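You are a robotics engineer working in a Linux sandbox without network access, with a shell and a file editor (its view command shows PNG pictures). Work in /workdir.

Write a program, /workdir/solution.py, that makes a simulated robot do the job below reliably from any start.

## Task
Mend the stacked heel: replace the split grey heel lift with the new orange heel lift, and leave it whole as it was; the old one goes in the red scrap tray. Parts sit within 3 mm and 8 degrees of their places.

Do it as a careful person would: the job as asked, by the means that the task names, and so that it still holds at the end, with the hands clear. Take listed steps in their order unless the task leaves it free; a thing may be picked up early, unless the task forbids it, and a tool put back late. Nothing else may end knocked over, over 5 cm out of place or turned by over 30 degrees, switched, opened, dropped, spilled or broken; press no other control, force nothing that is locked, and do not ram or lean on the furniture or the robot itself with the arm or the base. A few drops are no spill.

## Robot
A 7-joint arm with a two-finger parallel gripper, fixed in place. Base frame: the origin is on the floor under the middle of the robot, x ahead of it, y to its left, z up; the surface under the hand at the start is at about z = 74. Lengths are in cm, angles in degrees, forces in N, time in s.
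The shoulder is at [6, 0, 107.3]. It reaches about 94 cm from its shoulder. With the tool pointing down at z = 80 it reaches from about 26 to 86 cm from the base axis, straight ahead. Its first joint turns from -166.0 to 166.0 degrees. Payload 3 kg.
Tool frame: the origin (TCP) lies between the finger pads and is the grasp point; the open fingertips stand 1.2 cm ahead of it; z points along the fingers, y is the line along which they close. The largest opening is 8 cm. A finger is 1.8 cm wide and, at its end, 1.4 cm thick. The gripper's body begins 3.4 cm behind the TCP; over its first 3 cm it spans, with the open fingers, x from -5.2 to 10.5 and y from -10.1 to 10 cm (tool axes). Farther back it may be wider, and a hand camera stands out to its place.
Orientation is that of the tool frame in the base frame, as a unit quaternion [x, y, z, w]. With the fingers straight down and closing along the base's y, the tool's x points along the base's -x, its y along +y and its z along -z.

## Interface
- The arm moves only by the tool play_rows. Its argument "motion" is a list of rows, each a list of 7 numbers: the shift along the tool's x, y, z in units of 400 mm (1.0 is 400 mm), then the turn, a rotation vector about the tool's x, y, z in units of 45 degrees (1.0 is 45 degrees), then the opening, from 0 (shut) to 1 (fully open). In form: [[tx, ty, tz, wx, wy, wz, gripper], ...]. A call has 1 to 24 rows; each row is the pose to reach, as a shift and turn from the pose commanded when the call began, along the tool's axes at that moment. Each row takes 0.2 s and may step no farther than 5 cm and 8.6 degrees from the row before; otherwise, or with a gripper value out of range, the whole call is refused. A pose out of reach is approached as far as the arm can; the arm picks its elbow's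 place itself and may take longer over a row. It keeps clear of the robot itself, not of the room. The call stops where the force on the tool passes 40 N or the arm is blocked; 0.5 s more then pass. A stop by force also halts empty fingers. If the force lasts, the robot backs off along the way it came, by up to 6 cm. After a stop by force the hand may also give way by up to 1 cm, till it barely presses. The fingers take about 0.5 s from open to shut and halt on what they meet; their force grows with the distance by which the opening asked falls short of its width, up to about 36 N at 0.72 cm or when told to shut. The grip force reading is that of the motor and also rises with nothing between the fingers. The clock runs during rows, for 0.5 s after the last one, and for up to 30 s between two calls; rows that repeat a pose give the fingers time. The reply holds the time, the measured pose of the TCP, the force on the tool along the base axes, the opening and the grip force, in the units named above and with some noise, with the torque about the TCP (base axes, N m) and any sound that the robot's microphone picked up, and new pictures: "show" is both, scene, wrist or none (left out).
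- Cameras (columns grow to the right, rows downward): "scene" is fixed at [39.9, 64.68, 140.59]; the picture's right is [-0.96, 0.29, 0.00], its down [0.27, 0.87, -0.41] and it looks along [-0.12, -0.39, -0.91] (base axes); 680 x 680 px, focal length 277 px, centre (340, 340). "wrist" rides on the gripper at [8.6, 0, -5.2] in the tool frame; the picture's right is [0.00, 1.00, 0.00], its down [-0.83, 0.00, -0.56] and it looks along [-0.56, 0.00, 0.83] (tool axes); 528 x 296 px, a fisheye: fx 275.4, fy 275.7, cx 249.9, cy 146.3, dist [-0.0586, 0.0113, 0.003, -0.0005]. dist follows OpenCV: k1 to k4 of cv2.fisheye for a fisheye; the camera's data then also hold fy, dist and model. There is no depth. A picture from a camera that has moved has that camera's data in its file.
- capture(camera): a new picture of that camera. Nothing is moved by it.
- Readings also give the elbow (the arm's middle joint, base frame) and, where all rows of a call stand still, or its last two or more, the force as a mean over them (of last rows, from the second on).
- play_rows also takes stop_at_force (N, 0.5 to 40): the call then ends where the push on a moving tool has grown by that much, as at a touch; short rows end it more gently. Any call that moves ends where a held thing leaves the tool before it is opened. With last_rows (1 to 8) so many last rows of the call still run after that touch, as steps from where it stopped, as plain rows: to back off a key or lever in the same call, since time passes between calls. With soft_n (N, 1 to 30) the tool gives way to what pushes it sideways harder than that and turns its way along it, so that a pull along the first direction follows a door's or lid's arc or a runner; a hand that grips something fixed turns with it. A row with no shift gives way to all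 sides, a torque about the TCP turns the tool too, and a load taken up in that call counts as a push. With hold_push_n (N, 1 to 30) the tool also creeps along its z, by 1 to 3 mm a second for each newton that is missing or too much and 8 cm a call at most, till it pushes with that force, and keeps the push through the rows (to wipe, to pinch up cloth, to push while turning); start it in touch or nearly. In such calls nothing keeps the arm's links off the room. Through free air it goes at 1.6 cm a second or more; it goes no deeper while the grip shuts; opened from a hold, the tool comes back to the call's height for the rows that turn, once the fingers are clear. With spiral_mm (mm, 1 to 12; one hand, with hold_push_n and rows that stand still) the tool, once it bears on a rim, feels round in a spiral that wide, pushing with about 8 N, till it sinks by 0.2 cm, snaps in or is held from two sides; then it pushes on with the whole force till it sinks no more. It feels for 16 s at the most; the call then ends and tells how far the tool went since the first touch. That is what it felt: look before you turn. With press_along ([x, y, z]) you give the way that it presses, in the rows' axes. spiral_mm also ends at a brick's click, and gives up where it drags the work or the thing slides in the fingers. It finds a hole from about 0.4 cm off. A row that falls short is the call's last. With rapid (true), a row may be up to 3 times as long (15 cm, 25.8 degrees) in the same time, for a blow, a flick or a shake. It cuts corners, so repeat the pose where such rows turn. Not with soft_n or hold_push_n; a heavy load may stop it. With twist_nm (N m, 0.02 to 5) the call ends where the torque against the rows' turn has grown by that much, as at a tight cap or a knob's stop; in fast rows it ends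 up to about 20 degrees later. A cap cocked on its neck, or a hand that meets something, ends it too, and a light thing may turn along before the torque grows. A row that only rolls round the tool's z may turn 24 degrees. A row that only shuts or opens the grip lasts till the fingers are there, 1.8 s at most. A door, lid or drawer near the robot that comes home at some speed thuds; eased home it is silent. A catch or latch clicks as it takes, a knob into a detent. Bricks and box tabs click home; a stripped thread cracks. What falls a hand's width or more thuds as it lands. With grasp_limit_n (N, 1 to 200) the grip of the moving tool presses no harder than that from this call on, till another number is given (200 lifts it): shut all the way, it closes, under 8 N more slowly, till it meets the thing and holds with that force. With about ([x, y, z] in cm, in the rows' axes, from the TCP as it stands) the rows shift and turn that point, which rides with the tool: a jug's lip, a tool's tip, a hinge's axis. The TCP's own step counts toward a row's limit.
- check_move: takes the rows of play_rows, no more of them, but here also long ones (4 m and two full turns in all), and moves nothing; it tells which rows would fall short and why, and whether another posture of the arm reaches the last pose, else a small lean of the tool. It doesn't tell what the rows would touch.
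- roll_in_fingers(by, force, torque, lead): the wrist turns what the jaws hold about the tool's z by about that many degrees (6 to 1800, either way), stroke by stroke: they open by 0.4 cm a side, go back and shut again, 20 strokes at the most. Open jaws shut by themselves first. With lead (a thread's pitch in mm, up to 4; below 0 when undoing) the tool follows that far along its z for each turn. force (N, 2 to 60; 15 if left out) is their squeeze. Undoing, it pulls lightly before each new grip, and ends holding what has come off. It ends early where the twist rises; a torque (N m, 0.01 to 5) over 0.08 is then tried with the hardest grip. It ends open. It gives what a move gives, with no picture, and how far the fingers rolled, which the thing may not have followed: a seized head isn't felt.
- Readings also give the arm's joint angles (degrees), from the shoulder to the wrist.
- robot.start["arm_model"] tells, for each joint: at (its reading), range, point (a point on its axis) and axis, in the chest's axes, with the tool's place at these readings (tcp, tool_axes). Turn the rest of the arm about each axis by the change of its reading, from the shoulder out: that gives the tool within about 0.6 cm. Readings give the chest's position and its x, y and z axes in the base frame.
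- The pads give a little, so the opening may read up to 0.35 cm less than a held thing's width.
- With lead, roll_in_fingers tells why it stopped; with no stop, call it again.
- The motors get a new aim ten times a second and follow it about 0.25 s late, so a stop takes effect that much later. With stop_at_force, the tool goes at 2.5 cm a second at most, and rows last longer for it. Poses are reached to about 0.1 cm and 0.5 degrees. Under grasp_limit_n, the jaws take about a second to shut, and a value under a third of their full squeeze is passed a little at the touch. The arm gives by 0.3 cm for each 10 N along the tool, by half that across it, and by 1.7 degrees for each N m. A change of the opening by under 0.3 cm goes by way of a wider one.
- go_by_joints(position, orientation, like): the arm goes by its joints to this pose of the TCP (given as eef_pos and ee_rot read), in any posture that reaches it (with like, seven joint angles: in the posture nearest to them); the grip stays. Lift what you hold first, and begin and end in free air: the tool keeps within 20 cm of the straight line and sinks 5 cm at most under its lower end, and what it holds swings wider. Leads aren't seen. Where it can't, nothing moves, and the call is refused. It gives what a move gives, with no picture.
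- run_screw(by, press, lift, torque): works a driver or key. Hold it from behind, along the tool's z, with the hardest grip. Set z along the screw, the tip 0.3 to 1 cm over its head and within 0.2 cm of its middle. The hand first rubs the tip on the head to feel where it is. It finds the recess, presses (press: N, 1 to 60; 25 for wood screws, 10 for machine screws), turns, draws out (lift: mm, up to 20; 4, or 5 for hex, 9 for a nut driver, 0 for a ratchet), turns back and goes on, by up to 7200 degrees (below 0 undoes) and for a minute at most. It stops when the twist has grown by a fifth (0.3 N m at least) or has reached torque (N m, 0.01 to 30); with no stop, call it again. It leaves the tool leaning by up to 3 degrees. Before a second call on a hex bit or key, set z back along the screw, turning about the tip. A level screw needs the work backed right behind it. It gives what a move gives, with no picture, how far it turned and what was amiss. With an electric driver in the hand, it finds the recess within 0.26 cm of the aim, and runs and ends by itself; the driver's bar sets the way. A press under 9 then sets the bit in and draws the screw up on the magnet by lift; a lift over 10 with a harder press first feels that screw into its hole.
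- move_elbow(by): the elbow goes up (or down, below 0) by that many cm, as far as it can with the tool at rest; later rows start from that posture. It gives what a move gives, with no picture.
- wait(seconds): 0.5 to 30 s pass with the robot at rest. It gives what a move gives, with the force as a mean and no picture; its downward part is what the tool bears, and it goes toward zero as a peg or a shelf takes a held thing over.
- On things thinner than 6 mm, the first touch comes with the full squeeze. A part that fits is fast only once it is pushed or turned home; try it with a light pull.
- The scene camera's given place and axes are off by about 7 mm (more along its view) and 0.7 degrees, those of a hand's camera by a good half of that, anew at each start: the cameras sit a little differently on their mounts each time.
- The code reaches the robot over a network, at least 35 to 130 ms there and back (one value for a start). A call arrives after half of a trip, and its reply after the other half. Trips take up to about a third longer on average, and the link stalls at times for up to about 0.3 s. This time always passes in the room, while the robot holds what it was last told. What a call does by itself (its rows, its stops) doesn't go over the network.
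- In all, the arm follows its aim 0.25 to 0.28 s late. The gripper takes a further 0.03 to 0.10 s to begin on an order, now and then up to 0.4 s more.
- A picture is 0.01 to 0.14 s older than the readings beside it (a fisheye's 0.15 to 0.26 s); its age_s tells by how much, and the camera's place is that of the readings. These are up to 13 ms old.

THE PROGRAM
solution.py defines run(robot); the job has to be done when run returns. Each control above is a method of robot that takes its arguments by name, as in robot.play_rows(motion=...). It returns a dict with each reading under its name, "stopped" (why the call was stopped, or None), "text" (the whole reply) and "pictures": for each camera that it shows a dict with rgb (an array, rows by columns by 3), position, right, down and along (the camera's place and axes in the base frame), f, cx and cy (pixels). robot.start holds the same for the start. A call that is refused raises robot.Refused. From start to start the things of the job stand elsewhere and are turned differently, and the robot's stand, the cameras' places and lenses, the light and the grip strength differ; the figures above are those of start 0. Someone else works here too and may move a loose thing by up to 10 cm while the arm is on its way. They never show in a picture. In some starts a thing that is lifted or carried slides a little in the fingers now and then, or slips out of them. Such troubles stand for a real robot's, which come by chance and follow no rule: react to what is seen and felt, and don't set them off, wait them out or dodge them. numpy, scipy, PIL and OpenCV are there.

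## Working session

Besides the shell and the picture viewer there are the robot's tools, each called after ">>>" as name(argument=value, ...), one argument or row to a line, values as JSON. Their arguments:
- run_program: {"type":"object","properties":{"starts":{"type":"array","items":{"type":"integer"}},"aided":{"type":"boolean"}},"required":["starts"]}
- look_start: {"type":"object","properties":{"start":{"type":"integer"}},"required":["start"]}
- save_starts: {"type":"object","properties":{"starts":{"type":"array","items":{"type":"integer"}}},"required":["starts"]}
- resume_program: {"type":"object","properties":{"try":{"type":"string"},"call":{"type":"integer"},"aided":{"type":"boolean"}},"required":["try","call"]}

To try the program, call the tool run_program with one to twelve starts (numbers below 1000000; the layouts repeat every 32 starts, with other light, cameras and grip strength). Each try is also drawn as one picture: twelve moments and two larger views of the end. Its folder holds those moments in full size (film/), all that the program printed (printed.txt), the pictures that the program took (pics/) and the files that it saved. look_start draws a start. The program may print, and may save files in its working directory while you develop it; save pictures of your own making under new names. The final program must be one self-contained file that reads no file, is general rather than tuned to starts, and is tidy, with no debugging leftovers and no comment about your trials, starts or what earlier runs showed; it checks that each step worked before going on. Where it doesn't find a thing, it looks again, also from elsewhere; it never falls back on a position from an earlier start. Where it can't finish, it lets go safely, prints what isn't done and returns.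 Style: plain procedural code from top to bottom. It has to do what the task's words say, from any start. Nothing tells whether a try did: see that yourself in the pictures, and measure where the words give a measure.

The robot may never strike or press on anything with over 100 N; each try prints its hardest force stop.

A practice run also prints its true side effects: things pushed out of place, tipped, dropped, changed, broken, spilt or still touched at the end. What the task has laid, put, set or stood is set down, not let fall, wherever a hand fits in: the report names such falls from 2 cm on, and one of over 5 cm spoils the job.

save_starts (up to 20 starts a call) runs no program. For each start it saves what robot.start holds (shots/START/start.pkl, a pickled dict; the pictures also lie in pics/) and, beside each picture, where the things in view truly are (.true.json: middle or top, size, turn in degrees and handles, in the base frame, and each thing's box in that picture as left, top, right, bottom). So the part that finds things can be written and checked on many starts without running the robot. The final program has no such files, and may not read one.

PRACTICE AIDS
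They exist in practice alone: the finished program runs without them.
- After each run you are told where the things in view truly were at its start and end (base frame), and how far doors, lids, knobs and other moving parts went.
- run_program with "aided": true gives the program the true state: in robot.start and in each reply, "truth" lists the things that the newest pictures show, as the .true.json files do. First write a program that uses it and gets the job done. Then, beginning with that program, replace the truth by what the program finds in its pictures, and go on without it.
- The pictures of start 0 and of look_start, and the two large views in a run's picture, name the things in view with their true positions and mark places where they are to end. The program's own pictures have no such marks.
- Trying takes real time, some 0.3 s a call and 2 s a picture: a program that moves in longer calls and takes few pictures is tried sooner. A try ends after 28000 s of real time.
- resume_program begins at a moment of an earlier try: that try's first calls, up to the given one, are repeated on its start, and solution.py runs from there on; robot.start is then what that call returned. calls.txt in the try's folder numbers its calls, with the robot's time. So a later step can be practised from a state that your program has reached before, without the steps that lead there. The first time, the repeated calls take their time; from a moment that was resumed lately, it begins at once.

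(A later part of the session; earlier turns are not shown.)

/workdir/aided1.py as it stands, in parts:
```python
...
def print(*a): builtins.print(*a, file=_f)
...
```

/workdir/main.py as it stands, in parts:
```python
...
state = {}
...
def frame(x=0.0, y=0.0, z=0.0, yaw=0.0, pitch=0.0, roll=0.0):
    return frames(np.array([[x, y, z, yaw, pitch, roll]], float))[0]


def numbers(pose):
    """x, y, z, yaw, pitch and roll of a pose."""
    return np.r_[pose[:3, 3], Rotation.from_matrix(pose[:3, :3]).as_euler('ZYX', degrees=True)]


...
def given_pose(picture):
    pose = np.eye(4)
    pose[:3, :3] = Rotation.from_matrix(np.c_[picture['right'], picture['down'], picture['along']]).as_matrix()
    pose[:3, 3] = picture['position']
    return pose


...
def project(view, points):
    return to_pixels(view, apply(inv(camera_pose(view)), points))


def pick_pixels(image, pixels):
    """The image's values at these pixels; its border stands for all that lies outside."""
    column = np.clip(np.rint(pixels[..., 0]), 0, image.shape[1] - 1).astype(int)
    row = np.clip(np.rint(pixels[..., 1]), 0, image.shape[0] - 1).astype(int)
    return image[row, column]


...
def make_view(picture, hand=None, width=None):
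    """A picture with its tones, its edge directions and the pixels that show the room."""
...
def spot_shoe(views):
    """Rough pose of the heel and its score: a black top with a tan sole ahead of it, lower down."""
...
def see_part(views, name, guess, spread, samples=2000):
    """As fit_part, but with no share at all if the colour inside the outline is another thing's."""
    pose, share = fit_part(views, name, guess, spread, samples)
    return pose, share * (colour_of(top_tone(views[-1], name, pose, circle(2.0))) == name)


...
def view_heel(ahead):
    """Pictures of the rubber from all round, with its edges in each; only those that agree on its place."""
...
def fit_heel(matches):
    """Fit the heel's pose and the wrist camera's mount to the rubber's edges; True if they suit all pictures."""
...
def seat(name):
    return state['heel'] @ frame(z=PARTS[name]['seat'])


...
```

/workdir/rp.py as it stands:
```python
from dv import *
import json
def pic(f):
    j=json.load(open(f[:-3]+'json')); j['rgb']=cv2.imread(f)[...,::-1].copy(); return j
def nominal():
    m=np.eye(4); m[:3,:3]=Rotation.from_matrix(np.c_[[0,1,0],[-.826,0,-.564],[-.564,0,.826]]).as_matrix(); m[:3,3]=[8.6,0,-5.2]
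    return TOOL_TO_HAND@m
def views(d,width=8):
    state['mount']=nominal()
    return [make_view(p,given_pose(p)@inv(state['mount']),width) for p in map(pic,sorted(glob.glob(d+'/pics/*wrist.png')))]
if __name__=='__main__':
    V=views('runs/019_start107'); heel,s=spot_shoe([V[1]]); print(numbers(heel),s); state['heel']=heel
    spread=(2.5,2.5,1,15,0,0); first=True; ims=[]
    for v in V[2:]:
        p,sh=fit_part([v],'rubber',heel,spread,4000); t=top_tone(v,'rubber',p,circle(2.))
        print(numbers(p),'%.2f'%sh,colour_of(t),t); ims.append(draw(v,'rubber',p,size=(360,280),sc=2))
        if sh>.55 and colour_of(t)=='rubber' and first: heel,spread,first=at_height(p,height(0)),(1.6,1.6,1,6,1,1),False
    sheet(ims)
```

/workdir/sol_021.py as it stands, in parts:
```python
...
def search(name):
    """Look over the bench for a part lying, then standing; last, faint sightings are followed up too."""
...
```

>>> run_program(
  starts=[112,113,114,115,116,117,118,119,120,121,122,123],
  aided=false,
)

```text
start 112: the program ran to its end; ended at 354 s after 237 calls; force stops 0; side effects: none; picture: runs/021_start112/film.png
truly, at the start (base frame, cm): beige heel lift middle [36.9, 63.8, 86.3], turned 45.0 degrees; new orange heel lift middle [54.6, 57.4, 76.0], turned 45.0 degrees; brown heel lift middle [37.0, 63.8, 87.7], turned 45.0 degrees; cream heel lift middle [37.0, 63.9, 88.4], turned 45.0 degrees; rubber top piece middle [37.1, 63.9, 89.3], turned 45.0 degrees; split grey heel lift middle [36.9, 63.8, 87.0], turned 45.0 degrees; scrap top [63.8, 49.6, 75.3], turned -45.0 degrees; heeling stand middle [43.3, 70.1, 82.1], turned 45.0 degrees; red scrap tray middle [63.8, 49.6, 76.3], turned -45.0 degrees; heel board middle [43.3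, 70.1, 74.8], turned -45.0 degrees
truly, at the end (base frame, cm): beige heel lift middle [36.9, 63.8, 86.3], turned 45.0 degrees; new orange heel lift middle [37.0, 63.8, 87.0], turned 45.0 degrees; brown heel lift middle [37.0, 63.8, 87.7], turned 45.0 degrees; cream heel lift middle [37.1, 63.9, 88.4], turned 44.0 degrees; rubber top piece middle [37.1, 63.9, 89.3], turned 45.0 degrees; split grey heel lift middle [63.4, 49.8, 75.6], turned -45.0 degrees; scrap top [63.8, 49.6, 75.3], turned -45.0 degrees; heeling stand middle [43.3, 70.1, 82.1], turned 45.0 degrees; heel board middle [43.3, 70.1, 74.8], turned -45.0 degrees; red scrap tray middle [63.8, 49.6, 76.3], turned -45.0 degrees; heel leaflet middle [68.6, 83.4, 87.3], turned -41.0 degrees
The heel is mended and the split lift is in the scrap tray.

start 113: the program ran to its end; ended at 396 s after 258 calls; force stops 0; side effects: none; picture: runs/021_start113/film.png
truly, at the start (base frame, cm): beige heel lift middle [40.4, 60.2, 86.3], turned 45.0 degrees; new orange heel lift middle [58.1, 53.9, 76.0], turned 45.0 degrees; brown heel lift middle [40.5, 60.3, 87.7], turned 45.0 degrees; cream heel lift middle [40.5, 60.3, 88.4], turned 45.0 degrees; rubber top piece middle [40.6, 60.4, 89.3], turned 45.0 degrees; split grey heel lift middle [40.5, 60.3, 87.0], turned 45.0 degrees; scrap top [67.3, 46.1, 75.3], turned -45.0 degrees; heeling stand middle [46.8, 66.6, 82.1], turned 45.0 degrees
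truly, at the end (base frame, cm): beige heel lift middle [40.4, 60.3, 86.3], turned 45.0 degrees; new orange heel lift middle [40.4, 60.3, 87.0], turned 45.0 degrees; brown heel lift middle [40.5, 60.4, 87.7], turned 45.0 degrees; cream heel lift middle [40.6, 60.4, 88.4], turned 45.0 degrees; rubber top piece middle [40.6, 60.4, 89.3], turned 45.0 degrees; split grey heel lift middle [67.3, 46.1, 75.6], turned -45.0 degrees; scrap top [67.3, 46.1, 75.3], turned -45.0 degrees; heeling stand middle [46.8, 66.6, 82.1], turned 45.0 degrees; heel board middle [46.8, 66.6, 74.8], turned -45.0 degrees; red scrap tray middle [67.3, 46.1, 76.3], turned -45.0 degrees; heel leaflet middle [71.1, 82.2, 87.3], turned -44.0 degrees
The heel is mended and the split lift is in the scrap tray.

start 114: the program ran to its end; ended at 450 s after 298 calls; force stops 0; side effects: none; picture: runs/021_start114/film.png
truly, at the start (base frame, cm): beige heel lift middle [40.4, 60.2, 86.3], turned 45.0 degrees; new orange heel lift middle [58.1, 53.9, 76.0], turned 45.0 degrees; brown heel lift middle [40.5, 60.3, 87.7], turned 45.0 degrees; cream heel lift middle [40.5, 60.3, 88.4], turned 45.0 degrees; rubber top piece middle [40.6, 60.4, 89.3], turned 45.0 degrees; split grey heel lift middle [40.5, 60.3, 87.0], turned 45.0 degrees; scrap top [67.3, 46.1, 75.3], turned -45.0 degrees
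truly, at the end (base frame, cm): beige heel lift middle [40.4, 60.3, 86.3], turned 45.0 degrees; new orange heel lift middle [40.5, 60.3, 87.0], turned 45.0 degrees; brown heel lift middle [40.5, 60.4, 87.7], turned 45.0 degrees; cream heel lift middle [40.5, 60.4, 88.4], turned 45.0 degrees; rubber top piece middle [40.6, 60.4, 89.3], turned 45.0 degrees; split grey heel lift middle [66.9, 46.3, 75.6], turned -45.0 degrees; scrap top [67.3, 46.1, 75.3], turned -45.0 degrees; heeling stand middle [46.8, 66.6, 82.1], turned 45.0 degrees; heel board middle [46.8, 66.6, 74.8], turned -45.0 degrees; heel leaflet middle [68.7, 82.7, 87.3], turned -44.0 degrees; red scrap tray middle [67.3, 46.1, 76.3], turned -45.0 degrees
The heel is mended and the split lift is in the scrap tray.

start 115: the program ran to its end; ended at 371 s after 223 calls; force stops 0; side effects: none; picture: runs/021_start115/film.png
truly, at the start (base frame, cm): beige heel lift middle [36.9, 63.8, 86.3], turned 45.0 degrees; new orange heel lift middle [54.6, 57.4, 76.0], turned 45.0 degrees; brown heel lift middle [37.0, 63.8, 87.7], turned 45.0 degrees; cream heel lift middle [37.0, 63.9, 88.4], turned 45.0 degrees; rubber top piece middle [37.1, 63.9, 89.3], turned 45.0 degrees; split grey heel lift middle [36.9, 63.8, 87.0], turned 45.0 degrees; scrap top [63.8, 49.6, 75.3], turned -45.0 degrees
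truly, at the end (base frame, cm): beige heel lift middle [36.9, 63.8, 86.3], turned 45.0 degrees; new orange heel lift middle [37.0, 63.8, 87.0], turned 45.0 degrees; brown heel lift middle [37.0, 63.9, 87.7], turned 45.0 degrees; cream heel lift middle [37.1, 63.9, 88.4], turned 45.0 degrees; rubber top piece middle [37.1, 63.9, 89.3], turned 45.0 degrees; split grey heel lift middle [63.2, 49.8, 75.6], turned -45.0 degrees; scrap top [63.8, 49.6, 75.3], turned -45.0 degrees; heeling stand middle [43.3, 70.2, 82.1], turned 45.0 degrees; heel board middle [43.3, 70.1, 74.8], turned -45.0 degrees; heel leaflet middle [63.8, 87.5, 87.3], turned -41.0 degrees; red scrap tray middle [63.8, 49.6, 76.3], turned -45.0 degrees
The heel is mended and the split lift is in the scrap tray.

start 116: the program ran to its end; ended at 366 s after 232 calls; force stops 0; side effects: none; picture: runs/021_start116/film.png
truly, at the start (base frame, cm): beige heel lift middle [36.9, 63.8, 86.3], turned 45.0 degrees; new orange heel lift middle [54.6, 57.5, 76.0], turned 45.0 degrees; brown heel lift middle [36.9, 63.9, 87.7], turned 45.0 degrees; cream heel lift middle [37.0, 63.9, 88.4], turned 45.0 degrees; rubber top piece middle [37.0, 63.9, 89.3], turned 45.0 degrees; split grey heel lift middle [36.9, 63.8, 87.0], turned 45.0 degrees; scrap top [63.8, 49.7, 75.3], turned -45.0 degrees
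truly, at the end (base frame, cm): beige heel lift middle [36.9, 63.7, 86.3], turned 45.0 degrees; new orange heel lift middle [36.9, 63.9, 87.0], turned 45.0 degrees; brown heel lift middle [37.0, 63.9, 87.7], turned 45.0 degrees; cream heel lift middle [37.0, 63.9, 88.4], turned 45.0 degrees; rubber top piece middle [37.0, 63.9, 89.3], turned 45.0 degrees; split grey heel lift middle [63.5, 49.8, 75.6], turned -46.0 degrees; scrap top [63.8, 49.7, 75.3], turned -45.0 degrees; heeling stand middle [43.3, 70.2, 82.1], turned 45.0 degrees; heel board middle [43.2, 70.2, 74.8], turned -45.0 degrees; red scrap tray middle [63.8, 49.7, 76.3], turned -45.0 degrees; heel leaflet middle [61.4, 91.9, 87.3], turned -45.0 degrees
The heel is mended and the split lift is in the scrap tray.

start 117: the program ran to its end; ended at 361 s after 233 calls; force stops 0; side effects: none; picture: runs/021_start117/film.png
truly, at the start (base frame, cm): beige heel lift middle [36.9, 56.7, 86.3], turned 45.0 degrees; new orange heel lift middle [54.6, 50.4, 76.0], turned 45.0 degrees; brown heel lift middle [37.0, 56.8, 87.7], turned 45.0 degrees; cream heel lift middle [37.0, 56.8, 88.4], turned 45.0 degrees; rubber top piece middle [37.1, 56.9, 89.3], turned 45.0 degrees; split grey heel lift middle [36.9, 56.7, 87.0], turned 45.0 degrees; scrap top [63.8, 42.6, 75.3], turned -45.0 degrees
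truly, at the end (base frame, cm): beige heel lift middle [36.9, 56.7, 86.3], turned 45.0 degrees; new orange heel lift middle [37.0, 56.7, 87.0], turned 45.0 degrees; brown heel lift middle [36.9, 56.8, 87.7], turned 45.0 degrees; cream heel lift middle [37.0, 56.8, 88.4], turned 45.0 degrees; rubber top piece middle [37.1, 56.9, 89.3], turned 45.0 degrees; split grey heel lift middle [63.4, 42.8, 75.6], turned -45.0 degrees; scrap top [63.8, 42.6, 75.3], turned -45.0 degrees; heeling stand middle [43.3, 63.1, 82.1], turned 45.0 degrees; heel board middle [43.3, 63.1, 74.8], turned -45.0 degrees; red scrap tray middle [63.8, 42.6, 76.3], turned -45.0 degrees; heel leaflet middle [66.4, 79.6, 87.3], turned -44.0 degrees
The heel is mended and the split lift is in the scrap tray.

start 118: the program ran to its end; ended at 1674 s after 1072 calls; force stops 0; side effects: none; picture: runs/021_start118/film.png
truly, at the start (base frame, cm): beige heel lift middle [43.9, 56.7, 86.3], turned 45.0 degrees; new orange heel lift middle [61.7, 50.4, 76.0], turned 45.0 degrees; brown heel lift middle [44.0, 56.8, 87.7], turned 45.0 degrees; cream heel lift middle [44.1, 56.8, 88.4], turned 45.0 degrees; rubber top piece middle [44.1, 56.9, 89.3], turned 45.0 degrees; split grey heel lift middle [44.0, 56.7, 87.0], turned 45.0 degrees; scrap top [70.8, 42.6, 75.3], turned -45.0 degrees
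truly, at the end (base frame, cm): beige heel lift middle [44.1, 56.2, 86.3], turned 46.0 degrees; new orange heel lift middle [19.8, 61.0, 74.3], turned 45.0 degrees; brown heel lift middle [27.0, 54.0, 74.3], turned 45.0 degrees; cream heel lift middle [41.5, 40.1, 74.3], turned 45.0 degrees; rubber top piece middle [38.0, 49.1, 74.4], turned -46.0 degrees; split grey heel lift middle [70.5, 42.8, 75.6], turned -45.0 degrees; scrap top [70.9, 42.6, 75.3], turned -45.0 degrees; heeling stand middle [50.3, 62.7, 82.1], turned 46.0 degrees; heel board middle [50.3, 63.1, 74.8], turned -45.0 degrees
Stopped: the orange part could not be placed. Not done: stack the orange, brown and cream lifts; put the rubber on and press it home.

start 119: the program ran to its end; ended at 363 s after 237 calls; force stops 0; side effects: none; picture: runs/021_start119/film.png
truly, at the start (base frame, cm): beige heel lift middle [26.3, 60.2, 86.3], turned 45.0 degrees; new orange heel lift middle [44.0, 53.9, 76.0], turned 45.0 degrees; brown heel lift middle [26.4, 60.3, 87.7], turned 45.0 degrees; cream heel lift middle [26.4, 60.3, 88.4], turned 45.0 degrees; rubber top piece middle [26.4, 60.4, 89.3], turned 45.0 degrees; split grey heel lift middle [26.3, 60.3, 87.0], turned 45.0 degrees; scrap top [53.2, 46.1, 75.3], turned -45.0 degrees; heeling stand middle [32.7, 66.6, 82.1], turned 45.0 degrees; heel board middle [32.7, 66.6, 74.8], turned -45.0 degrees; red scrap tray middle [53.2, 46.1, 76.3], turned -45.0 degrees
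truly, at the end (base frame, cm): beige heel lift middle [26.3, 60.2, 86.3], turned 45.0 degrees; new orange heel lift middle [26.4, 60.2, 87.0], turned 45.0 degrees; brown heel lift middle [26.4, 60.3, 87.7], turned 45.0 degrees; cream heel lift middle [26.4, 60.4, 88.4], turned 45.0 degrees; rubber top piece middle [26.5, 60.4, 89.3], turned 45.0 degrees; split grey heel lift middle [53.2, 46.2, 75.6], turned -45.0 degrees; scrap top [53.2, 46.1, 75.3], turned -45.0 degrees; heeling stand middle [32.7, 66.6, 82.1], turned 45.0 degrees; heel board middle [32.7, 66.6, 74.8], turned -45.0 degrees; red scrap tray middle [53.2, 46.1, 76.3], turned -45.0 degrees; heel leaflet middle [56.2, 81.1, 87.3], turned -42.0 degrees
The heel is mended and the split lift is in the scrap tray.

start 120: the program ran to its end; ended at 395 s after 247 calls; force stops 0; side effects: none; picture: runs/021_start120/film.png
truly, at the start (base frame, cm): beige heel lift middle [29.8, 56.7, 86.3], turned 45.0 degrees; new orange heel lift middle [47.5, 50.4, 76.0], turned 45.0 degrees; brown heel lift middle [29.9, 56.8, 87.7], turned 45.0 degrees; cream heel lift middle [29.9, 56.8, 88.4], turned 45.0 degrees; rubber top piece middle [30.0, 56.9, 89.3], turned 45.0 degrees; split grey heel lift middle [29.9, 56.7, 87.0], turned 45.0 degrees; scrap top [56.7, 42.6, 75.3], turned -45.0 degrees; red scrap tray middle [56.7, 42.6, 76.3], turned -45.0 degrees
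truly, at the end (base frame, cm): beige heel lift middle [29.8, 56.7, 86.3], turned 45.0 degrees; new orange heel lift middle [29.8, 56.8, 87.0], turned 45.0 degrees; brown heel lift middle [29.9, 56.9, 87.7], turned 45.0 degrees; cream heel lift middle [29.9, 56.9, 88.4], turned 45.0 degrees; rubber top piece middle [30.0, 56.9, 89.3], turned 45.0 degrees; split grey heel lift middle [56.3, 42.9, 75.6], turned -45.0 degrees; scrap top [56.7, 42.6, 75.3], turned -45.0 degrees; heeling stand middle [36.2, 63.1, 82.1], turned 45.0 degrees; heel board middle [36.2, 63.1, 74.8], turned -45.0 degrees; red scrap tray middle [56.7, 42.6, 76.3], turned -45.0 degrees; heel leaflet middle [55.8, 82.8, 87.3], turned -43.0 degrees
The heel is mended and the split lift is in the scrap tray.

start 121: the program ran to its end; ended at 434 s after 263 calls; force stops 0; side effects: none; picture: runs/021_start121/film.png
truly, at the start (base frame, cm): beige heel lift middle [33.4, 60.2, 86.3], turned 45.0 degrees; new orange heel lift middle [51.1, 53.9, 76.0], turned 45.0 degrees; brown heel lift middle [33.4, 60.3, 87.7], turned 45.0 degrees; cream heel lift middle [33.5, 60.3, 88.4], turned 45.0 degrees; rubber top piece middle [33.5, 60.4, 89.3], turned 45.0 degrees; split grey heel lift middle [33.4, 60.3, 87.0], turned 45.0 degrees; scrap top [59.1, 48.8, 75.3], turned 135.0 degrees; heeling stand middle [39.7, 66.6, 82.1], turned 45.0 degrees
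truly, at the end (base frame, cm): beige heel lift middle [33.4, 60.2, 86.3], turned 45.0 degrees; new orange heel lift middle [33.4, 60.3, 87.0], turned 45.0 degrees; brown heel lift middle [33.5, 60.4, 87.7], turned 45.0 degrees; cream heel lift middle [33.5, 60.5, 88.4], turned 45.0 degrees; rubber top piece middle [33.5, 60.4, 89.3], turned 45.0 degrees; split grey heel lift middle [58.8, 49.0, 75.6], turned -45.0 degrees; scrap top [59.1, 48.8, 75.3], turned 135.0 degrees; heeling stand middle [39.7, 66.6, 82.1], turned 45.0 degrees; heel board middle [39.7, 66.6, 74.8], turned -45.0 degrees; red scrap tray middle [59.1, 48.8, 76.3], turned 135.0 degrees; heel leaflet middle [58.1, 87.4, 87.3], turned -47.0 degrees
The heel is mended and the split lift is in the scrap tray.

start 122: the program ran to its end; ended at 455 s after 278 calls; force stops 0; side effects: none; picture: runs/021_start122/film.png
truly, at the start (base frame, cm): beige heel lift middle [40.4, 60.2, 86.3], turned 45.0 degrees; new orange heel lift middle [58.1, 53.9, 76.0], turned 45.0 degrees; brown heel lift middle [40.5, 60.3, 87.7], turned 45.0 degrees; cream heel lift middle [40.5, 60.4, 88.4], turned 45.0 degrees; rubber top piece middle [40.6, 60.4, 89.3], turned 45.0 degrees; split grey heel lift middle [40.4, 60.3, 87.0], turned 45.0 degrees; scrap top [67.3, 46.1, 75.3], turned -45.0 degrees
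truly, at the end (base frame, cm): beige heel lift middle [40.5, 60.2, 86.3], turned 45.0 degrees; new orange heel lift middle [40.4, 60.3, 87.0], turned 45.0 degrees; brown heel lift middle [40.5, 60.3, 87.7], turned 45.0 degrees; cream heel lift middle [40.6, 60.4, 88.4], turned 45.0 degrees; rubber top piece middle [40.6, 60.4, 89.3], turned 45.0 degrees; split grey heel lift middle [66.9, 46.6, 75.6], turned -45.0 degrees; scrap top [67.3, 46.1, 75.3], turned -45.0 degrees; heeling stand middle [46.8, 66.6, 82.1], turned 45.0 degrees; heel board middle [46.8, 66.6, 74.8], turned -45.0 degrees; red scrap tray middle [67.3, 46.1, 76.3], turned -45.0 degrees; heel leaflet middle [62.1, 89.3, 87.3], turned -41.0 degrees
The heel is mended and the split lift is in the scrap tray.

start 123: the program ran to its end; ended at 366 s after 220 calls; force stops 0; side effects: none; picture: runs/021_start123/film.png
truly, at the start (base frame, cm): beige heel lift middle [36.9, 56.7, 86.3], turned 45.0 degrees; new orange heel lift middle [54.6, 50.4, 76.0], turned 45.0 degrees; brown heel lift middle [36.9, 56.8, 87.7], turned 45.0 degrees; cream heel lift middle [37.0, 56.8, 88.4], turned 45.0 degrees; rubber top piece middle [37.0, 56.9, 89.3], turned 45.0 degrees; split grey heel lift middle [36.9, 56.7, 87.0], turned 45.0 degrees; scrap top [63.8, 42.6, 75.3], turned -45.0 degrees
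truly, at the end (base frame, cm): beige heel lift middle [36.8, 56.8, 86.3], turned 45.0 degrees; new orange heel lift middle [36.9, 56.8, 87.0], turned 45.0 degrees; brown heel lift middle [36.9, 56.9, 87.7], turned 45.0 degrees; cream heel lift middle [37.0, 56.9, 88.4], turned 45.0 degrees; rubber top piece middle [37.0, 56.9, 89.3], turned 45.0 degrees; split grey heel lift middle [63.5, 42.8, 75.6], turned -45.0 degrees; scrap top [63.8, 42.6, 75.3], turned -45.0 degrees; heeling stand middle [43.3, 63.1, 82.1], turned 45.0 degrees; heel board middle [43.3, 63.1, 74.8], turned -45.0 degrees; red scrap tray middle [63.8, 42.6, 76.3], turned -45.0 degrees; heel leaflet middle [63.5, 81.7, 87.3], turned -43.0 degrees
The heel is mended and the split lift is in the scrap tray.
```

View /workdir/runs/021_start118/film.png

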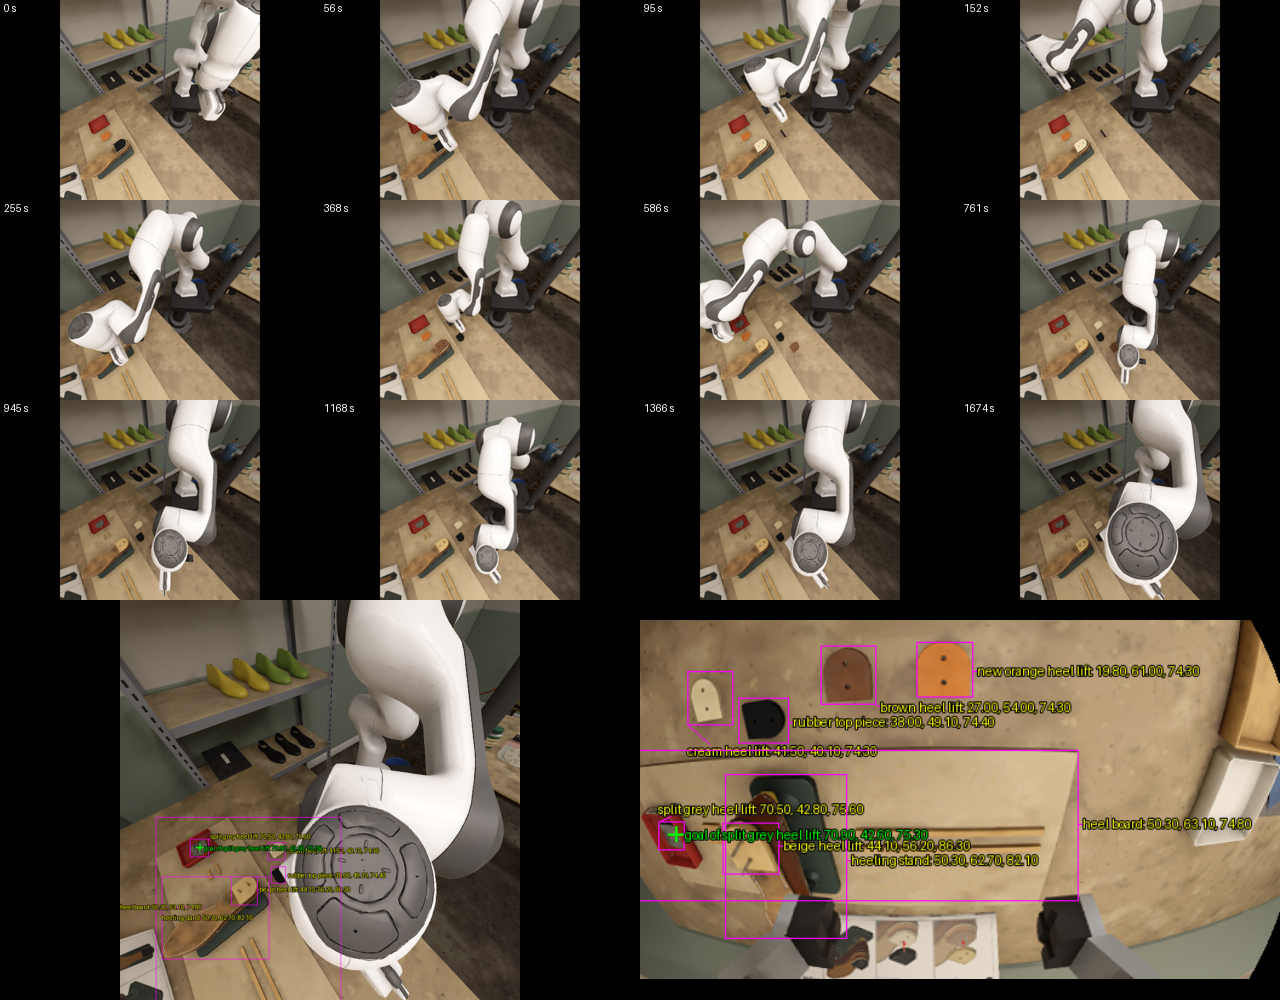

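```bash
cd /workdir; ls runs/021_start118 runs/021_start118/film; ls runs/021_start118/pics | grep png | tr '\n' ' '; head -c 1500 runs/021_start118/calls.txt; cat runs/021_start118/pics/$(ls runs/021_start118/pics | grep json | sed -n 12p)
```

```text
runs/021_start118:
calls.txt
film
film.png
pics
printed.txt
solution.py

runs/021_start118/film:
00_0s.png
01_56s.png
02_95s.png
03_152s.png
04_255s.png
05_368s.png
06_586s.png
07_761s.png
08_945s.png
09_1168s.png
10_1366s.png
11_1674s.png
000_scene.png 000_wrist.png 003_wrist.png 005_wrist.png 008_wrist.png 010_wrist.png 013_wrist.png 015_wrist.png 018_wrist.png 021_wrist.png 035_wrist.png 039_wrist.png 042_wrist.png 044_wrist.png 047_wrist.png 069_wrist.png 073_wrist.png 077_wrist.png 080_wrist.png 084_wrist.png 089_wrist.png 092_wrist.png 096_wrist.png 1002_wrist.png 100_wrist.png 1011_wrist.png 1026_wrist.png 1031_wrist.png 1037_wrist.png 1045_wrist.png 104_wrist.png 1050_wrist.png 1057_wrist.png 1067_wrist.png 1077_wrist.png 107_wrist.png 1091_wrist.png 1099_wrist.png 1104_wrist.png 1109_wrist.png 1114_wrist.png 111_wrist.png 1120_wrist.png 1128_wrist.png 115_wrist.png 118_wrist.png 121_wrist.png 125_wrist.png 128_wrist.png 130_wrist.png 133_wrist.png 146_wrist.png 148_wrist.png 150_wrist.png 156_wrist.png 160_wrist.png 183_wrist.png 186_wrist.png 188_wrist.png 191_wrist.png 208_wrist.png 210_wrist.png 212_wrist.png 218_wrist.png 232_wrist.png 242_wrist.png 245_wrist.png 258_wrist.png 267_wrist.png 272_wrist.png 288_wrist.png 291_wrist.png 293_wrist.png 297_wrist.png 311_wrist.png 320_wrist.png 322_wrist.png 324_wrist.png 329_wrist.png 346_wrist.png 356_wrist.png 358_wrist.png 363_wrist.png 374_wrist.png 382_wrist.png 390_wrist.png 395_wrist.png 401_wrist.png 407_wrist.png 417_wrist.png 430_wrist.png 443_wrist.png 458_wrist.png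 460_wrist.png 462_wrist.png 466_wrist.png 481_wrist.png 487_wrist.png 492_wrist.png 499_wrist.png 504_wrist.png 511_wrist.png 519_wrist.png 534_wrist.png 537_wrist.png 539_wrist.png 543_wrist.png 558_wrist.png 570_wrist.png 585_wrist.png 593_wrist.png 598_wrist.png 604_wrist.png 609_wrist.png 614_wrist.png 623_wrist.png 633_wrist.png 647_wrist.png 652_wrist.png 658_wrist.png 667_wrist.png 674_wrist.png 681_wrist.png 690_wrist.png 699_wrist.png 713_wrist.png 718_wrist.png 723_wrist.png 730_wrist.png 736_wrist.png 742_wrist.png 752_wrist.png 762_wrist.png 774_wrist.png 779_wrist.png 785_wrist.png 790_wrist.png 795_wrist.png 803_wrist.png 811_wrist.png 817_wrist.png 819_wrist.png 821_wrist.png 825_wrist.png 836_wrist.png 843_wrist.png 851_wrist.png 857_wrist.png 864_wrist.png 869_wrist.png 878_wrist.png 887_wrist.png 900_wrist.png 905_wrist.png 910_wrist.png 917_wrist.png 923_wrist.png 929_wrist.png 937_wrist.png 946_wrist.png 958_wrist.png 966_wrist.png 972_wrist.png 977_wrist.png 983_wrist.png 991_wrist.png 1 5.9 s play_rows
2 6.7 s play_rows
3 9.9 s play_rows
4 10.7 s play_rows
5 13.5 s play_rows
6 14.3 s play_rows
7 16.8 s play_rows
8 17.6 s play_rows
9 21.6 s play_rows
10 22.4 s play_rows
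11 26.1 s play_rows
12 26.9 s play_rows
13 30.9 s play_rows
14 31.7 s play_rows
15 35.6 s play_rows
16 36.5 s play_rows
17 40.2 s play_rows
18 41.6 s play_rows
19 42.4 s play_rows
20 43.2 s play_rows
21 44.0 s play_rows
22 44.9 s play_rows
23 49.3 s play_rows
24 50.1 s play_rows
25 51.5 s play_rows
26 51.6 s check_move
27 52.8 s play_rows
28 53.6 s play_rows
29 55.6 s check_move
30 56.6 s play_rows
31 57.4 s play_rows
32 61.7 s play_rows
33 62.5 s play_rows
34 63.8 s play_rows
35 64.5 s play_rows
36 72.2 s play_rows
37 73.0 s play_rows
38 74.2 s play_rows
39 75.4 s play_rows
40 77.2 s play_rows
41 78.0 s play_rows
42 79.0 s play_rows
43 80.0 s play_rows
44 80.9 s play_rows
45 82.5 s play_rows
46 83.7 s play_rows
47 84.9 s play_rows
48 85.0 s check_move
49 85.1 s check_move
50 85.9 s play_rows
51 88.5 s play_rows
52 89.9 s play_rows
53 90.0 s check_move
54 90.8 s play_rows
55 92.0 s play_rows
56 92.8 s play_rows
57 95.2 s check_move
58 96.5 s play_rows
59 97.3 s play_rows
60 100.8 s check_move
61 102.6 s play_rows
62 103.4 s play_rows
63 103.9 s check_move
64 105.9 s play_rows
65 106.7 s play_rows
66 109.2 s check_move
67 111.8 s play_rows
68 112.6 s play_rows
69 116.1 s check_move
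70 118.9 s play_rows
71 119.7 s play_rows
72 121.0 s check_move
73 123.9 s play_rows
74 124.7 s play_rows
75 128{"position": [29.49, 42.16, 103.26], "right": [-0.7053, 0.7089, -0.0006], "down": [0.5865, 0.5839, 0.5613], "along": [0.3982, 0.3956, -0.8277], "f": 275.4, "cx": 249.9, "cy": 146.3, "fy": 275.7, "dist": [-0.0586, 0.0113, 0.003, -0.0005], "model": "fisheye", "age_s": 0.188}
```

```bash
cd /workdir && cat > /tmp/c.py <<'E'
import sys,time
from rp import *
import dv
G=dv.__dict__
d='runs/021_start118'
fs=sorted(glob.glob(d+'/pics/*wrist.png'),key=lambda f:int(os.path.basename(f).split('_')[0]))
state['mount']=nominal(); N=nominal()
def mk(f):
    p=pic(f); return make_view(p,given_pose(p)@inv(N),8)
V=[mk(f) for f in fs[:9]]
state['heel']=spot_shoe([V[1]])[0]; it=iter(V[2:])
G['move']=lambda *a,**k:True; G['look']=lambda:next(it)
m=view_heel(0); print(fit_heel(m),numbers(state['heel']))
e=88.85-state['heel'][2,3]; state['mount']=frame(z=e)@state['mount']; state['heel']=frame(z=e)@state['heel']
pickle.dump((state['mount'],state['heel']),open('/tmp/118.pkl','wb'))
for f in fs[9:70]:
    v=mk(f); out=[]
    for name in ('rubber','cream','brown','grey'):
        px=project(v,seat(name)[None,:3,3])
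        if not pick_pixels(v['free'],px)[0]: continue
        p,s=see_part([v],name,seat(name),(1,1,0.01,5,0,0),600)
        if s>.6: out.append(f"{name} {numbers(inv(seat(name))@p)[[0,1,3]]} {s:.2f}")
    print(os.path.basename(f),numbers(inv(state['heel'])@v['hand'])[:5],*out,flush=True)
E
PYTHONPATH=.:$PYTHONPATH python /tmp/c.py
```

```text
True [43.96 56.77 89.2  45.12  0.    0.  ]
035_wrist.png [-5.93  0.06  8.95 -0.19  0.18] rubber [0.   0.01 0.13] 0.98
039_wrist.png [-11.97  -0.1    9.18  -0.27   0.18] rubber [ 0.06  0.02 -0.27] 0.97 grey [ 0.04 -0.02 -0.44] 0.61
042_wrist.png [  6.19 -26.84   5.48  -0.13  -0.3 ]
044_wrist.png [  5.96 -18.97   5.74  -0.18   0.29]
047_wrist.png [ 0.55 -0.25  5.72 -0.19  0.23] rubber [0.01 0.01 0.01] 0.98
069_wrist.png [-15.44  -6.68   8.85  -0.25   0.08] cream [-0.05  0.05  1.5 ] 0.93
073_wrist.png [-14.99 -15.12   8.97  -0.11  -0.28]
077_wrist.png [-3.81 -0.05  9.1  -0.2   0.4 ] cream [-0.05 -0.03 -0.02] 0.97
080_wrist.png [-28.18   0.01   8.63  -0.24  -0.01]
084_wrist.png [ -0.09 -19.6    9.18  -0.25  -0.02] cream [-0.08 -0.05  0.1 ] 0.98
089_wrist.png [-14.84  14.77   9.22   0.14  -0.03]
092_wrist.png [  8.52 -11.03   8.68  -0.17   0.18] cream [-0.06 -0.08  0.07] 1.00
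096_wrist.png [-27.94 -27.9    9.36  -0.16   0.26]
100_wrist.png [ 9.03 10.99  8.76 -0.17 -0.1 ]
104_wrist.png [-0.03 20.02  9.07 -0.18 -0.13] cream [-0.05  0.11 -0.05] 0.96
107_wrist.png [-10.22 -38.     9.01  -0.06   0.17] cream [-0.04  0.09  0.09] 0.83
111_wrist.png [-27.85  27.84   8.9    0.12   0.13]
115_wrist.png [-9.9  38.16  8.79 -0.33  0.13]
118_wrist.png [-15.81  38.07   8.99   0.13   0.09]
121_wrist.png [-10.18  38.12   9.11  -0.3   -0.02]
125_wrist.png [-28.07  28.     8.73   0.13   0.04]
128_wrist.png [-14.83  15.03   9.33  -0.23   0.14]
130_wrist.png [-14.67 -10.53   5.38  -0.14  -0.26]
133_wrist.png [-14.8   -2.42   5.72  -0.15   0.12] cream [-0.1  -0.01  0.24] 0.95
146_wrist.png [-17.64  -1.26   9.13  -0.12   0.23] cream [-0.05  0.01  0.02] 0.93
148_wrist.png [-11.61 -10.81   5.54  -0.09  -0.21]
150_wrist.png [-11.94  -3.01   5.2   -0.21   0.05] cream [-0.05  0.01  0.58] 0.96
156_wrist.png [-9.89 -1.17 -9.09 -1.3   0.37]
160_wrist.png [ 0.74 -0.16  4.69 -0.21 -0.08] cream [-0.04 -0.01  0.03] 0.95
183_wrist.png [-5.57  0.08  8.72 -0.24  0.39] cream [-0.09  0.01  1.94] 0.94
186_wrist.png [-1.97 -9.96  5.69 -0.06 -0.13] cream [-0.13 -0.03  2.23] 0.98
188_wrist.png [-2.14 -2.08  5.38 -0.05 -0.14] cream [-0.15 -0.02  1.97] 0.97
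191_wrist.png [0.32 0.09 5.15 1.65 0.15] cream [-0.12  0.05  2.07] 0.98
208_wrist.png [-16.06  -7.69   9.07  -0.1   -0.05] brown [-0.03  0.03  1.34] 0.79
210_wrist.png [ -9.47 -15.4    5.41  -0.11  -0.05] brown [-0.06 -0.   -0.47] 0.88
212_wrist.png [-9.34 -7.32  5.59 -0.3   0.26] brown [-0.15  0.11  2.27] 0.77
218_wrist.png [-6.88 -5.47 -8.14 -3.84  0.3 ]
232_wrist.png [-13.47 -10.03   2.96  -0.39   0.28]
242_wrist.png [-13.09 -10.    -9.16   0.15   0.1 ]
245_wrist.png [ 0.64  0.02  4.07 -0.38  0.12] brown [-0.06 -0.04  0.2 ] 0.75
258_wrist.png [-13.4    9.89   2.93  -0.37  -0.26]
267_wrist.png [-13.28  10.06  -8.96   0.14  -0.05]
272_wrist.png [ 0.65 -0.15  3.78 -0.21  0.09] grey [-0.03  0.08 -0.22] 0.82
288_wrist.png [-5.41 -0.02  9.05 -0.25  0.13] grey [-0.14 -0.36  1.56] 0.77
291_wrist.png [ -2.53 -10.35   5.53   0.22   0.09] grey [-0.14 -0.45  1.37] 0.89
293_wrist.png [-2.28 -2.06  5.57  0.11  0.1 ] grey [-0.15 -0.44  1.26] 0.86
297_wrist.png [ -0.16  -0.44   3.79 -88.9   -0.05] grey [-0.09 -0.35  0.96] 0.76
311_wrist.png [ -13.88   20.08    2.87 -135.12   -0.17]
320_wrist.png [-20.08  20.1    9.07   0.03   0.38]
322_wrist.png [-16.37  29.59   5.5    0.03  -0.  ]
324_wrist.png [-16.06  21.99   5.62   0.06   0.02]
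329_wrist.png [-13.77  19.45  -8.96 -44.67   0.12]
346_wrist.png [  8.43 -29.12   2.85 -90.29   0.38]
356_wrist.png [  8.71 -29.29  -7.61 -90.27   0.02]
358_wrist.png [  9.03 -29.39   4.66 -90.26   0.01]
363_wrist.png [  8.55 -17.03  -7.49  -0.45   0.  ]
374_wrist.png [ 0.59 -0.42  2.94 -0.44  0.  ]
382_wrist.png [ 0.66 -0.    2.92 -0.44 -0.  ]
390_wrist.png [ 0.68 -0.02  2.84 -0.44 -0.03]
395_wrist.png [ 0.7  -0.05  2.85 -0.44 -0.08]
401_wrist.png [ 0.71 -0.04  2.98 -0.45 -0.07]
```

```bash
cd /workdir && python - <<'E'
import cv2,numpy as np
d='runs/021_start118/pics/'
ims=[cv2.imread(d+f'{i:03d}_wrist.png') for i in (160,183,191,208,245,272,288,297)]
for im,i in zip(ims,(160,183,191,208,245,272,288,297)): cv2.putText(im,str(i),(5,20),0,.7,(0,255,255),2)
cv2.imwrite('v/a.png',np.vstack([np.hstack(ims[i:i+2]) for i in range(0,8,2)]))
E
grep -n -v "play_rows\|check_move" runs/021_start118/calls.txt | head; sed -n 215,290p runs/021_start118/calls.txt | tr '\n' ';'
```

```text
215 385.6 s play_rows;216 387.2 s play_rows;217 387.3 s check_move;218 387.4 s check_move;219 388.2 s play_rows;220 391.2 s play_rows;221 392.0 s play_rows;222 395.4 s play_rows;223 397.4 s play_rows;224 399.2 s play_rows;225 400.1 s play_rows;226 401.3 s play_rows;227 402.7 s play_rows;228 404.4 s check_move;229 405.2 s play_rows;230 406.1 s play_rows;231 408.4 s play_rows;232 410.7 s play_rows;233 412.3 s play_rows;234 413.1 s play_rows;235 414.7 s play_rows;236 415.9 s play_rows;237 417.9 s play_rows;238 418.7 s play_rows;239 420.3 s play_rows;240 421.1 s play_rows;241 421.9 s play_rows;242 422.8 s play_rows;243 423.6 s play_rows;244 425.3 s play_rows;245 427.4 s play_rows;246 428.8 s play_rows;247 428.9 s check_move;248 429.7 s play_rows;249 430.9 s play_rows;250 431.8 s play_rows;251 443.9 s play_rows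;252 444.8 s play_rows;253 446.0 s play_rows;254 446.8 s play_rows;255 462.0 s check_move;256 465.0 s play_rows;257 465.8 s play_rows;258 466.6 s play_rows;259 469.3 s check_move;260 470.2 s play_rows;261 471.4 s play_rows;262 473.4 s play_rows;263 476.0 s play_rows;264 477.2 s play_rows;265 479.2 s play_rows;266 479.3 s check_move;267 479.4 s check_move;268 480.2 s play_rows;269 485.7 s play_rows;270 489.9 s play_rows;271 490.7 s play_rows;272 494.2 s play_rows;273 497.0 s play_rows;274 498.5 s play_rows;275 498.6 s check_move;276 500.2 s play_rows;277 505.6 s play_rows;278 507.6 s play_rows;279 508.4 s play_rows;280 512.6 s play_rows;281 513.4 s play_rows;282 514.8 s play_rows;283 515.6 s play_rows;284 525.0 s check_move;285 526.9 s play_rows;286 528.3 s play_rows;287 529.1 s play_rows;288 531.2 s check_move;289 532.0 s play_rows;290 533.0 s play_rows;
```

View /workdir/v/a.png

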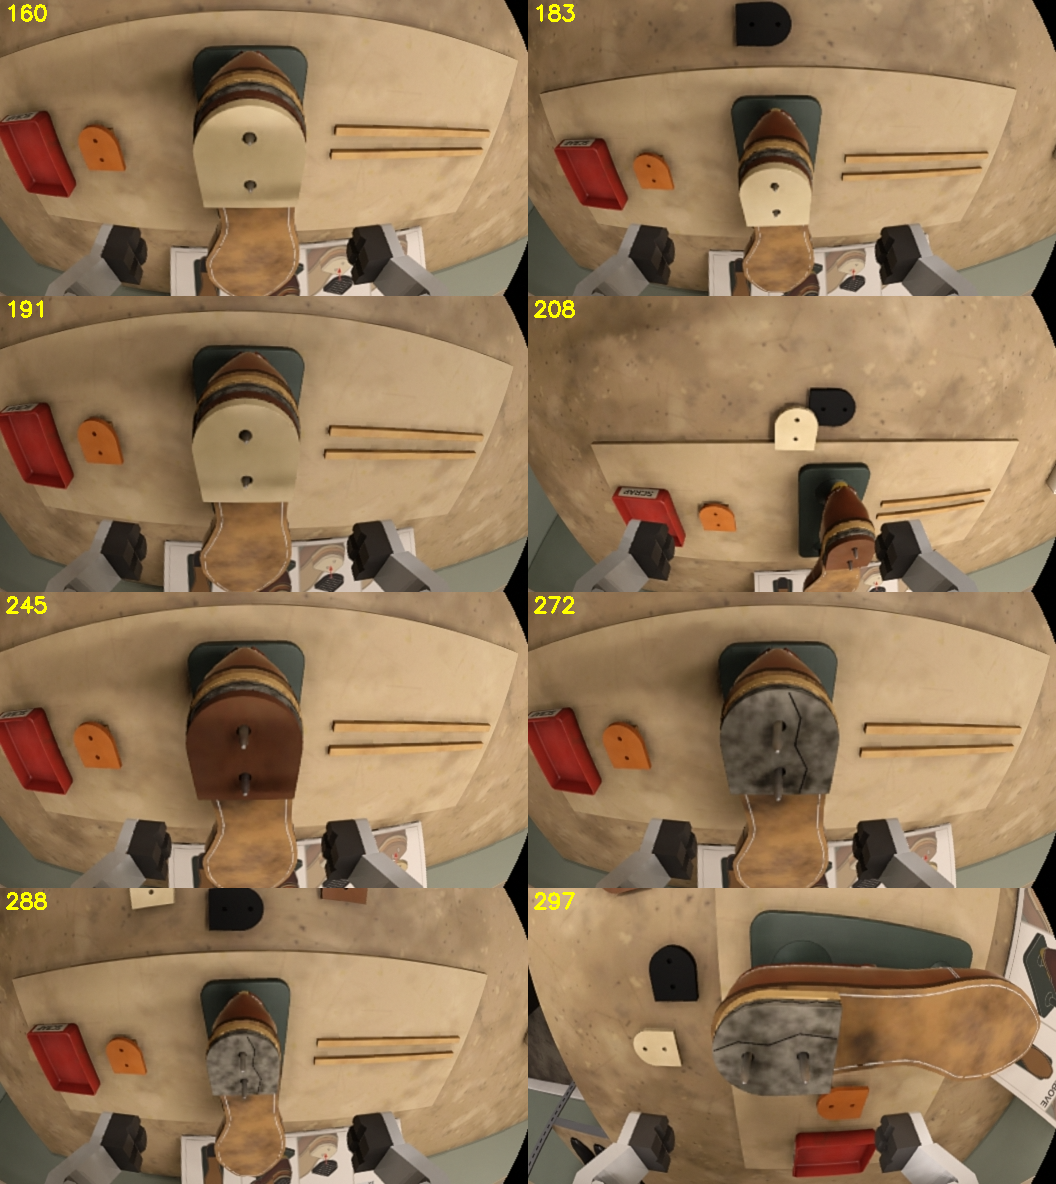

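```bash
cd /workdir && grep -h MOVED runs/*/log.txt | sed 's/.*MOVED //; s/ \[.*//' | sort | uniq -c; grep MOVED runs/*/log.txt | grep -E "stand|beige|board" | head -20
cat > solution.py <<'E'
def run(robot):
    print(robot.start['text'])
    r = robot.capture(camera='scene')
    for t in r.get('truth', []): print(t['name'], t.get('centre'), t.get('yaw'), t.get('tilt'))
E
```

```text
      1 185.6 cream heel lift
      1 202.8 cream heel lift
      1 202.8 rubber top piece
     59 brown heel lift
     56 cream heel lift
     25 new orange heel lift
     64 rubber top piece
     26 split grey heel lift
```

>>> resume_program(
  try="021_start118",
  call=244,
  aided=true,
)

```text
start 118: the program ran to its end; ended at 424 s after 1 calls; force stops 0; side effects: hl lift0 is still touched; picture: runs/022_start118/film.png
truly, at the start (base frame, cm): beige heel lift middle [43.9, 56.7, 86.3], turned 45.0 degrees; new orange heel lift middle [61.7, 50.4, 76.0], turned 45.0 degrees; brown heel lift middle [44.0, 56.8, 87.7], turned 45.0 degrees; cream heel lift middle [44.1, 56.8, 88.4], turned 45.0 degrees; rubber top piece middle [44.1, 56.9, 89.3], turned 45.0 degrees; split grey heel lift middle [44.0, 56.7, 87.0], turned 45.0 degrees; scrap top [70.8, 42.6, 75.3], turned -45.0 degrees
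truly, at the end (base frame, cm): beige heel lift middle [44.0, 56.5, 86.4], turned 45.0 degrees; new orange heel lift middle [61.7, 50.4, 76.0], turned 45.0 degrees; brown heel lift middle [27.0, 54.0, 74.3], turned 45.0 degrees; cream heel lift middle [29.4, 65.3, 75.2], turned -160.0 degrees; rubber top piece middle [31.9, 48.0, 76.4], turned -167.0 degrees; split grey heel lift middle [44.0, 56.6, 87.1], turned 45.0 degrees; scrap top [70.8, 42.6, 75.3], turned -45.0 degrees; heeling stand middle [50.3, 63.1, 82.1], turned 45.0 degrees; heel board middle [50.3, 63.1, 74.8], turned -45.0 degrees; red scrap tray middle [70.8, 42.6, 76.3], turned -45.0 degrees; heel leaflet middle [63.7, 88.8, 87.3], turned -42.0 degrees
time_s: 423.8
eef_pos: [44.59, 57.16, 87.86]
ee_rot: [-0.384, 0.923, 0.002, -0.001]
contact_force: [-0.1, 0.5, -0.4]
mean force: [0.1, 0.54, -0.04]
moment: [-0.01, -0.04, -0.03]
width: 5.56
gripper_force: 26.1
joint angles: [49.6, 37.6, 7.4, 93.4, -5.7, 49.3, 14.0]
elbow: [22.05, 20.29, 127.17]
joints allow a turn about the tool's z of: [130.0, -250.0]
chest position: [-0.0, -0.0, 107.29]
chest axes: [[1.0, 0.0, 0.0], [0.0, 1.0, 0.0], [0.0, 0.0, 1.0]]
beige heel lift [44.0, 56.5, 86.4] 45.0 0
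new orange heel lift [61.7, 50.4, 76.0] 45.0 0
brown heel lift [27.0, 54.0, 74.3] 45.0 0
cream heel lift [29.4, 65.3, 75.2] -160.0 180
rubber top piece [31.9, 48.0, 76.4] -167.0 90
split grey heel lift [44.0, 56.6, 87.1] 45.0 0
scrap None -45.0 None
heeling stand [50.3, 63.1, 82.1] 45.0 0
heel board [50.3, 63.1, 74.8] -45.0 0
red scrap tray [70.8, 42.6, 76.3] -45.0 0
heel leaflet [63.7, 88.8, 87.3] -42.0 0
```

```bash
cd /workdir && cp sol_021.py solution.py && python - <<'E'
import glob,re,numpy as np
np.set_printoptions(suppress=True,precision=2,linewidth=200)
seat=dict(rubber=0,cream=-.7,brown=-1.4,grey=-2.1,orange=-2.1); half=dict(rubber=2.35,cream=2.475,brown=2.6,grey=2.72,orange=2.72)
R={}
for f in sorted(glob.glob('runs/0[01]*/log.txt')):
    name=None
    for l in open(f):
        m=re.search(r' pick (\w+) \[',l)
        if m: name=m.group(1); continue
        m=re.search(r'shut ([\d.]+) \[([^\]]*)\] \[([^\]]*)\]',l)
        if m and name:
            p=np.array(m.group(2).split(),float)
            if p[2]>-3: R.setdefault(name,[]).append([float(m.group(1))-2*half[name],p[0]-.7,p[1],p[2]-seat[name]-1.28,*map(float,m.group(3).split(',')),int(f[5:8])])
            name=None
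for n,a in R.items():
    a=np.array(a); print(n,len(a))
    for q in (0,5,50,95,100): print('  ',q,np.percentile(a[:,:7],q,axis=0))
    print(a[a[:,0]>0.0])
E
```

```text
rubber 65
   0 [-0.09 -0.15 -0.04 -0.07 -2.8  -3.2  -1.4 ]
   5 [-0.08 -0.08 -0.02 -0.05 -1.2  -1.16 -0.8 ]
   50 [-0.05  0.    0.    0.01 -0.1   0.2  -0.1 ]
   95 [-0.03  0.06  0.03  0.07  0.78  2.2   1.26]
   100 [-0.02  0.13  0.06  0.11  3.7   3.    2.8 ]
[]
cream 65
   0 [-0.14 -0.65 -0.07 -0.08 -1.   -1.5  -1.3 ]
   5 [-0.13 -0.07 -0.05 -0.06 -0.88 -0.96 -1.06]
   50 [-0.1  -0.01  0.01 -0.    0.1   0.    0.1 ]
   95 [-0.07  0.05  0.05  0.06  1.    0.98  0.6 ]
   100 [-0.05  0.1   0.8   0.79  1.3   1.2   1.1 ]
[]
brown 65
   0 [-0.14 -0.08 -0.07 -0.07 -1.   -1.   -1.8 ]
   5 [-0.13 -0.05 -0.04 -0.04 -0.6  -0.7  -1.  ]
   50 [-0.1  0.   0.  -0.   0.2  0.1  0. ]
   95 [-0.07  0.06  0.06  0.06  0.78  0.88  0.88]
   100 [-0.05  0.09  0.08  0.1   1.2   1.1   2.9 ]
[]
grey 64
   0 [-0.14 -0.13 -0.08 -0.08 -1.   -1.   -1.1 ]
   5 [-0.13 -0.06 -0.07 -0.06 -0.77 -0.89 -0.7 ]
   50 [-0.1   0.   -0.01  0.01  0.1  -0.1  -0.1 ]
   95 [-0.08  0.07  0.05  0.06  0.78  0.67  0.98]
   100 [-0.07  0.1   0.08  0.14  1.    1.    2.3 ]
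[]
orange 1
   0 [-0.1  -0.36 -0.61  2.15 -0.6  -0.6   0.8 ]
   5 [-0.1  -0.36 -0.61  2.15 -0.6  -0.6   0.8 ]
   50 [-0.1  -0.36 -0.61  2.15 -0.6  -0.6   0.8 ]
   95 [-0.1  -0.36 -0.61  2.15 -0.6  -0.6   0.8 ]
   100 [-0.1  -0.36 -0.61  2.15 -0.6  -0.6   0.8 ]
[]
```

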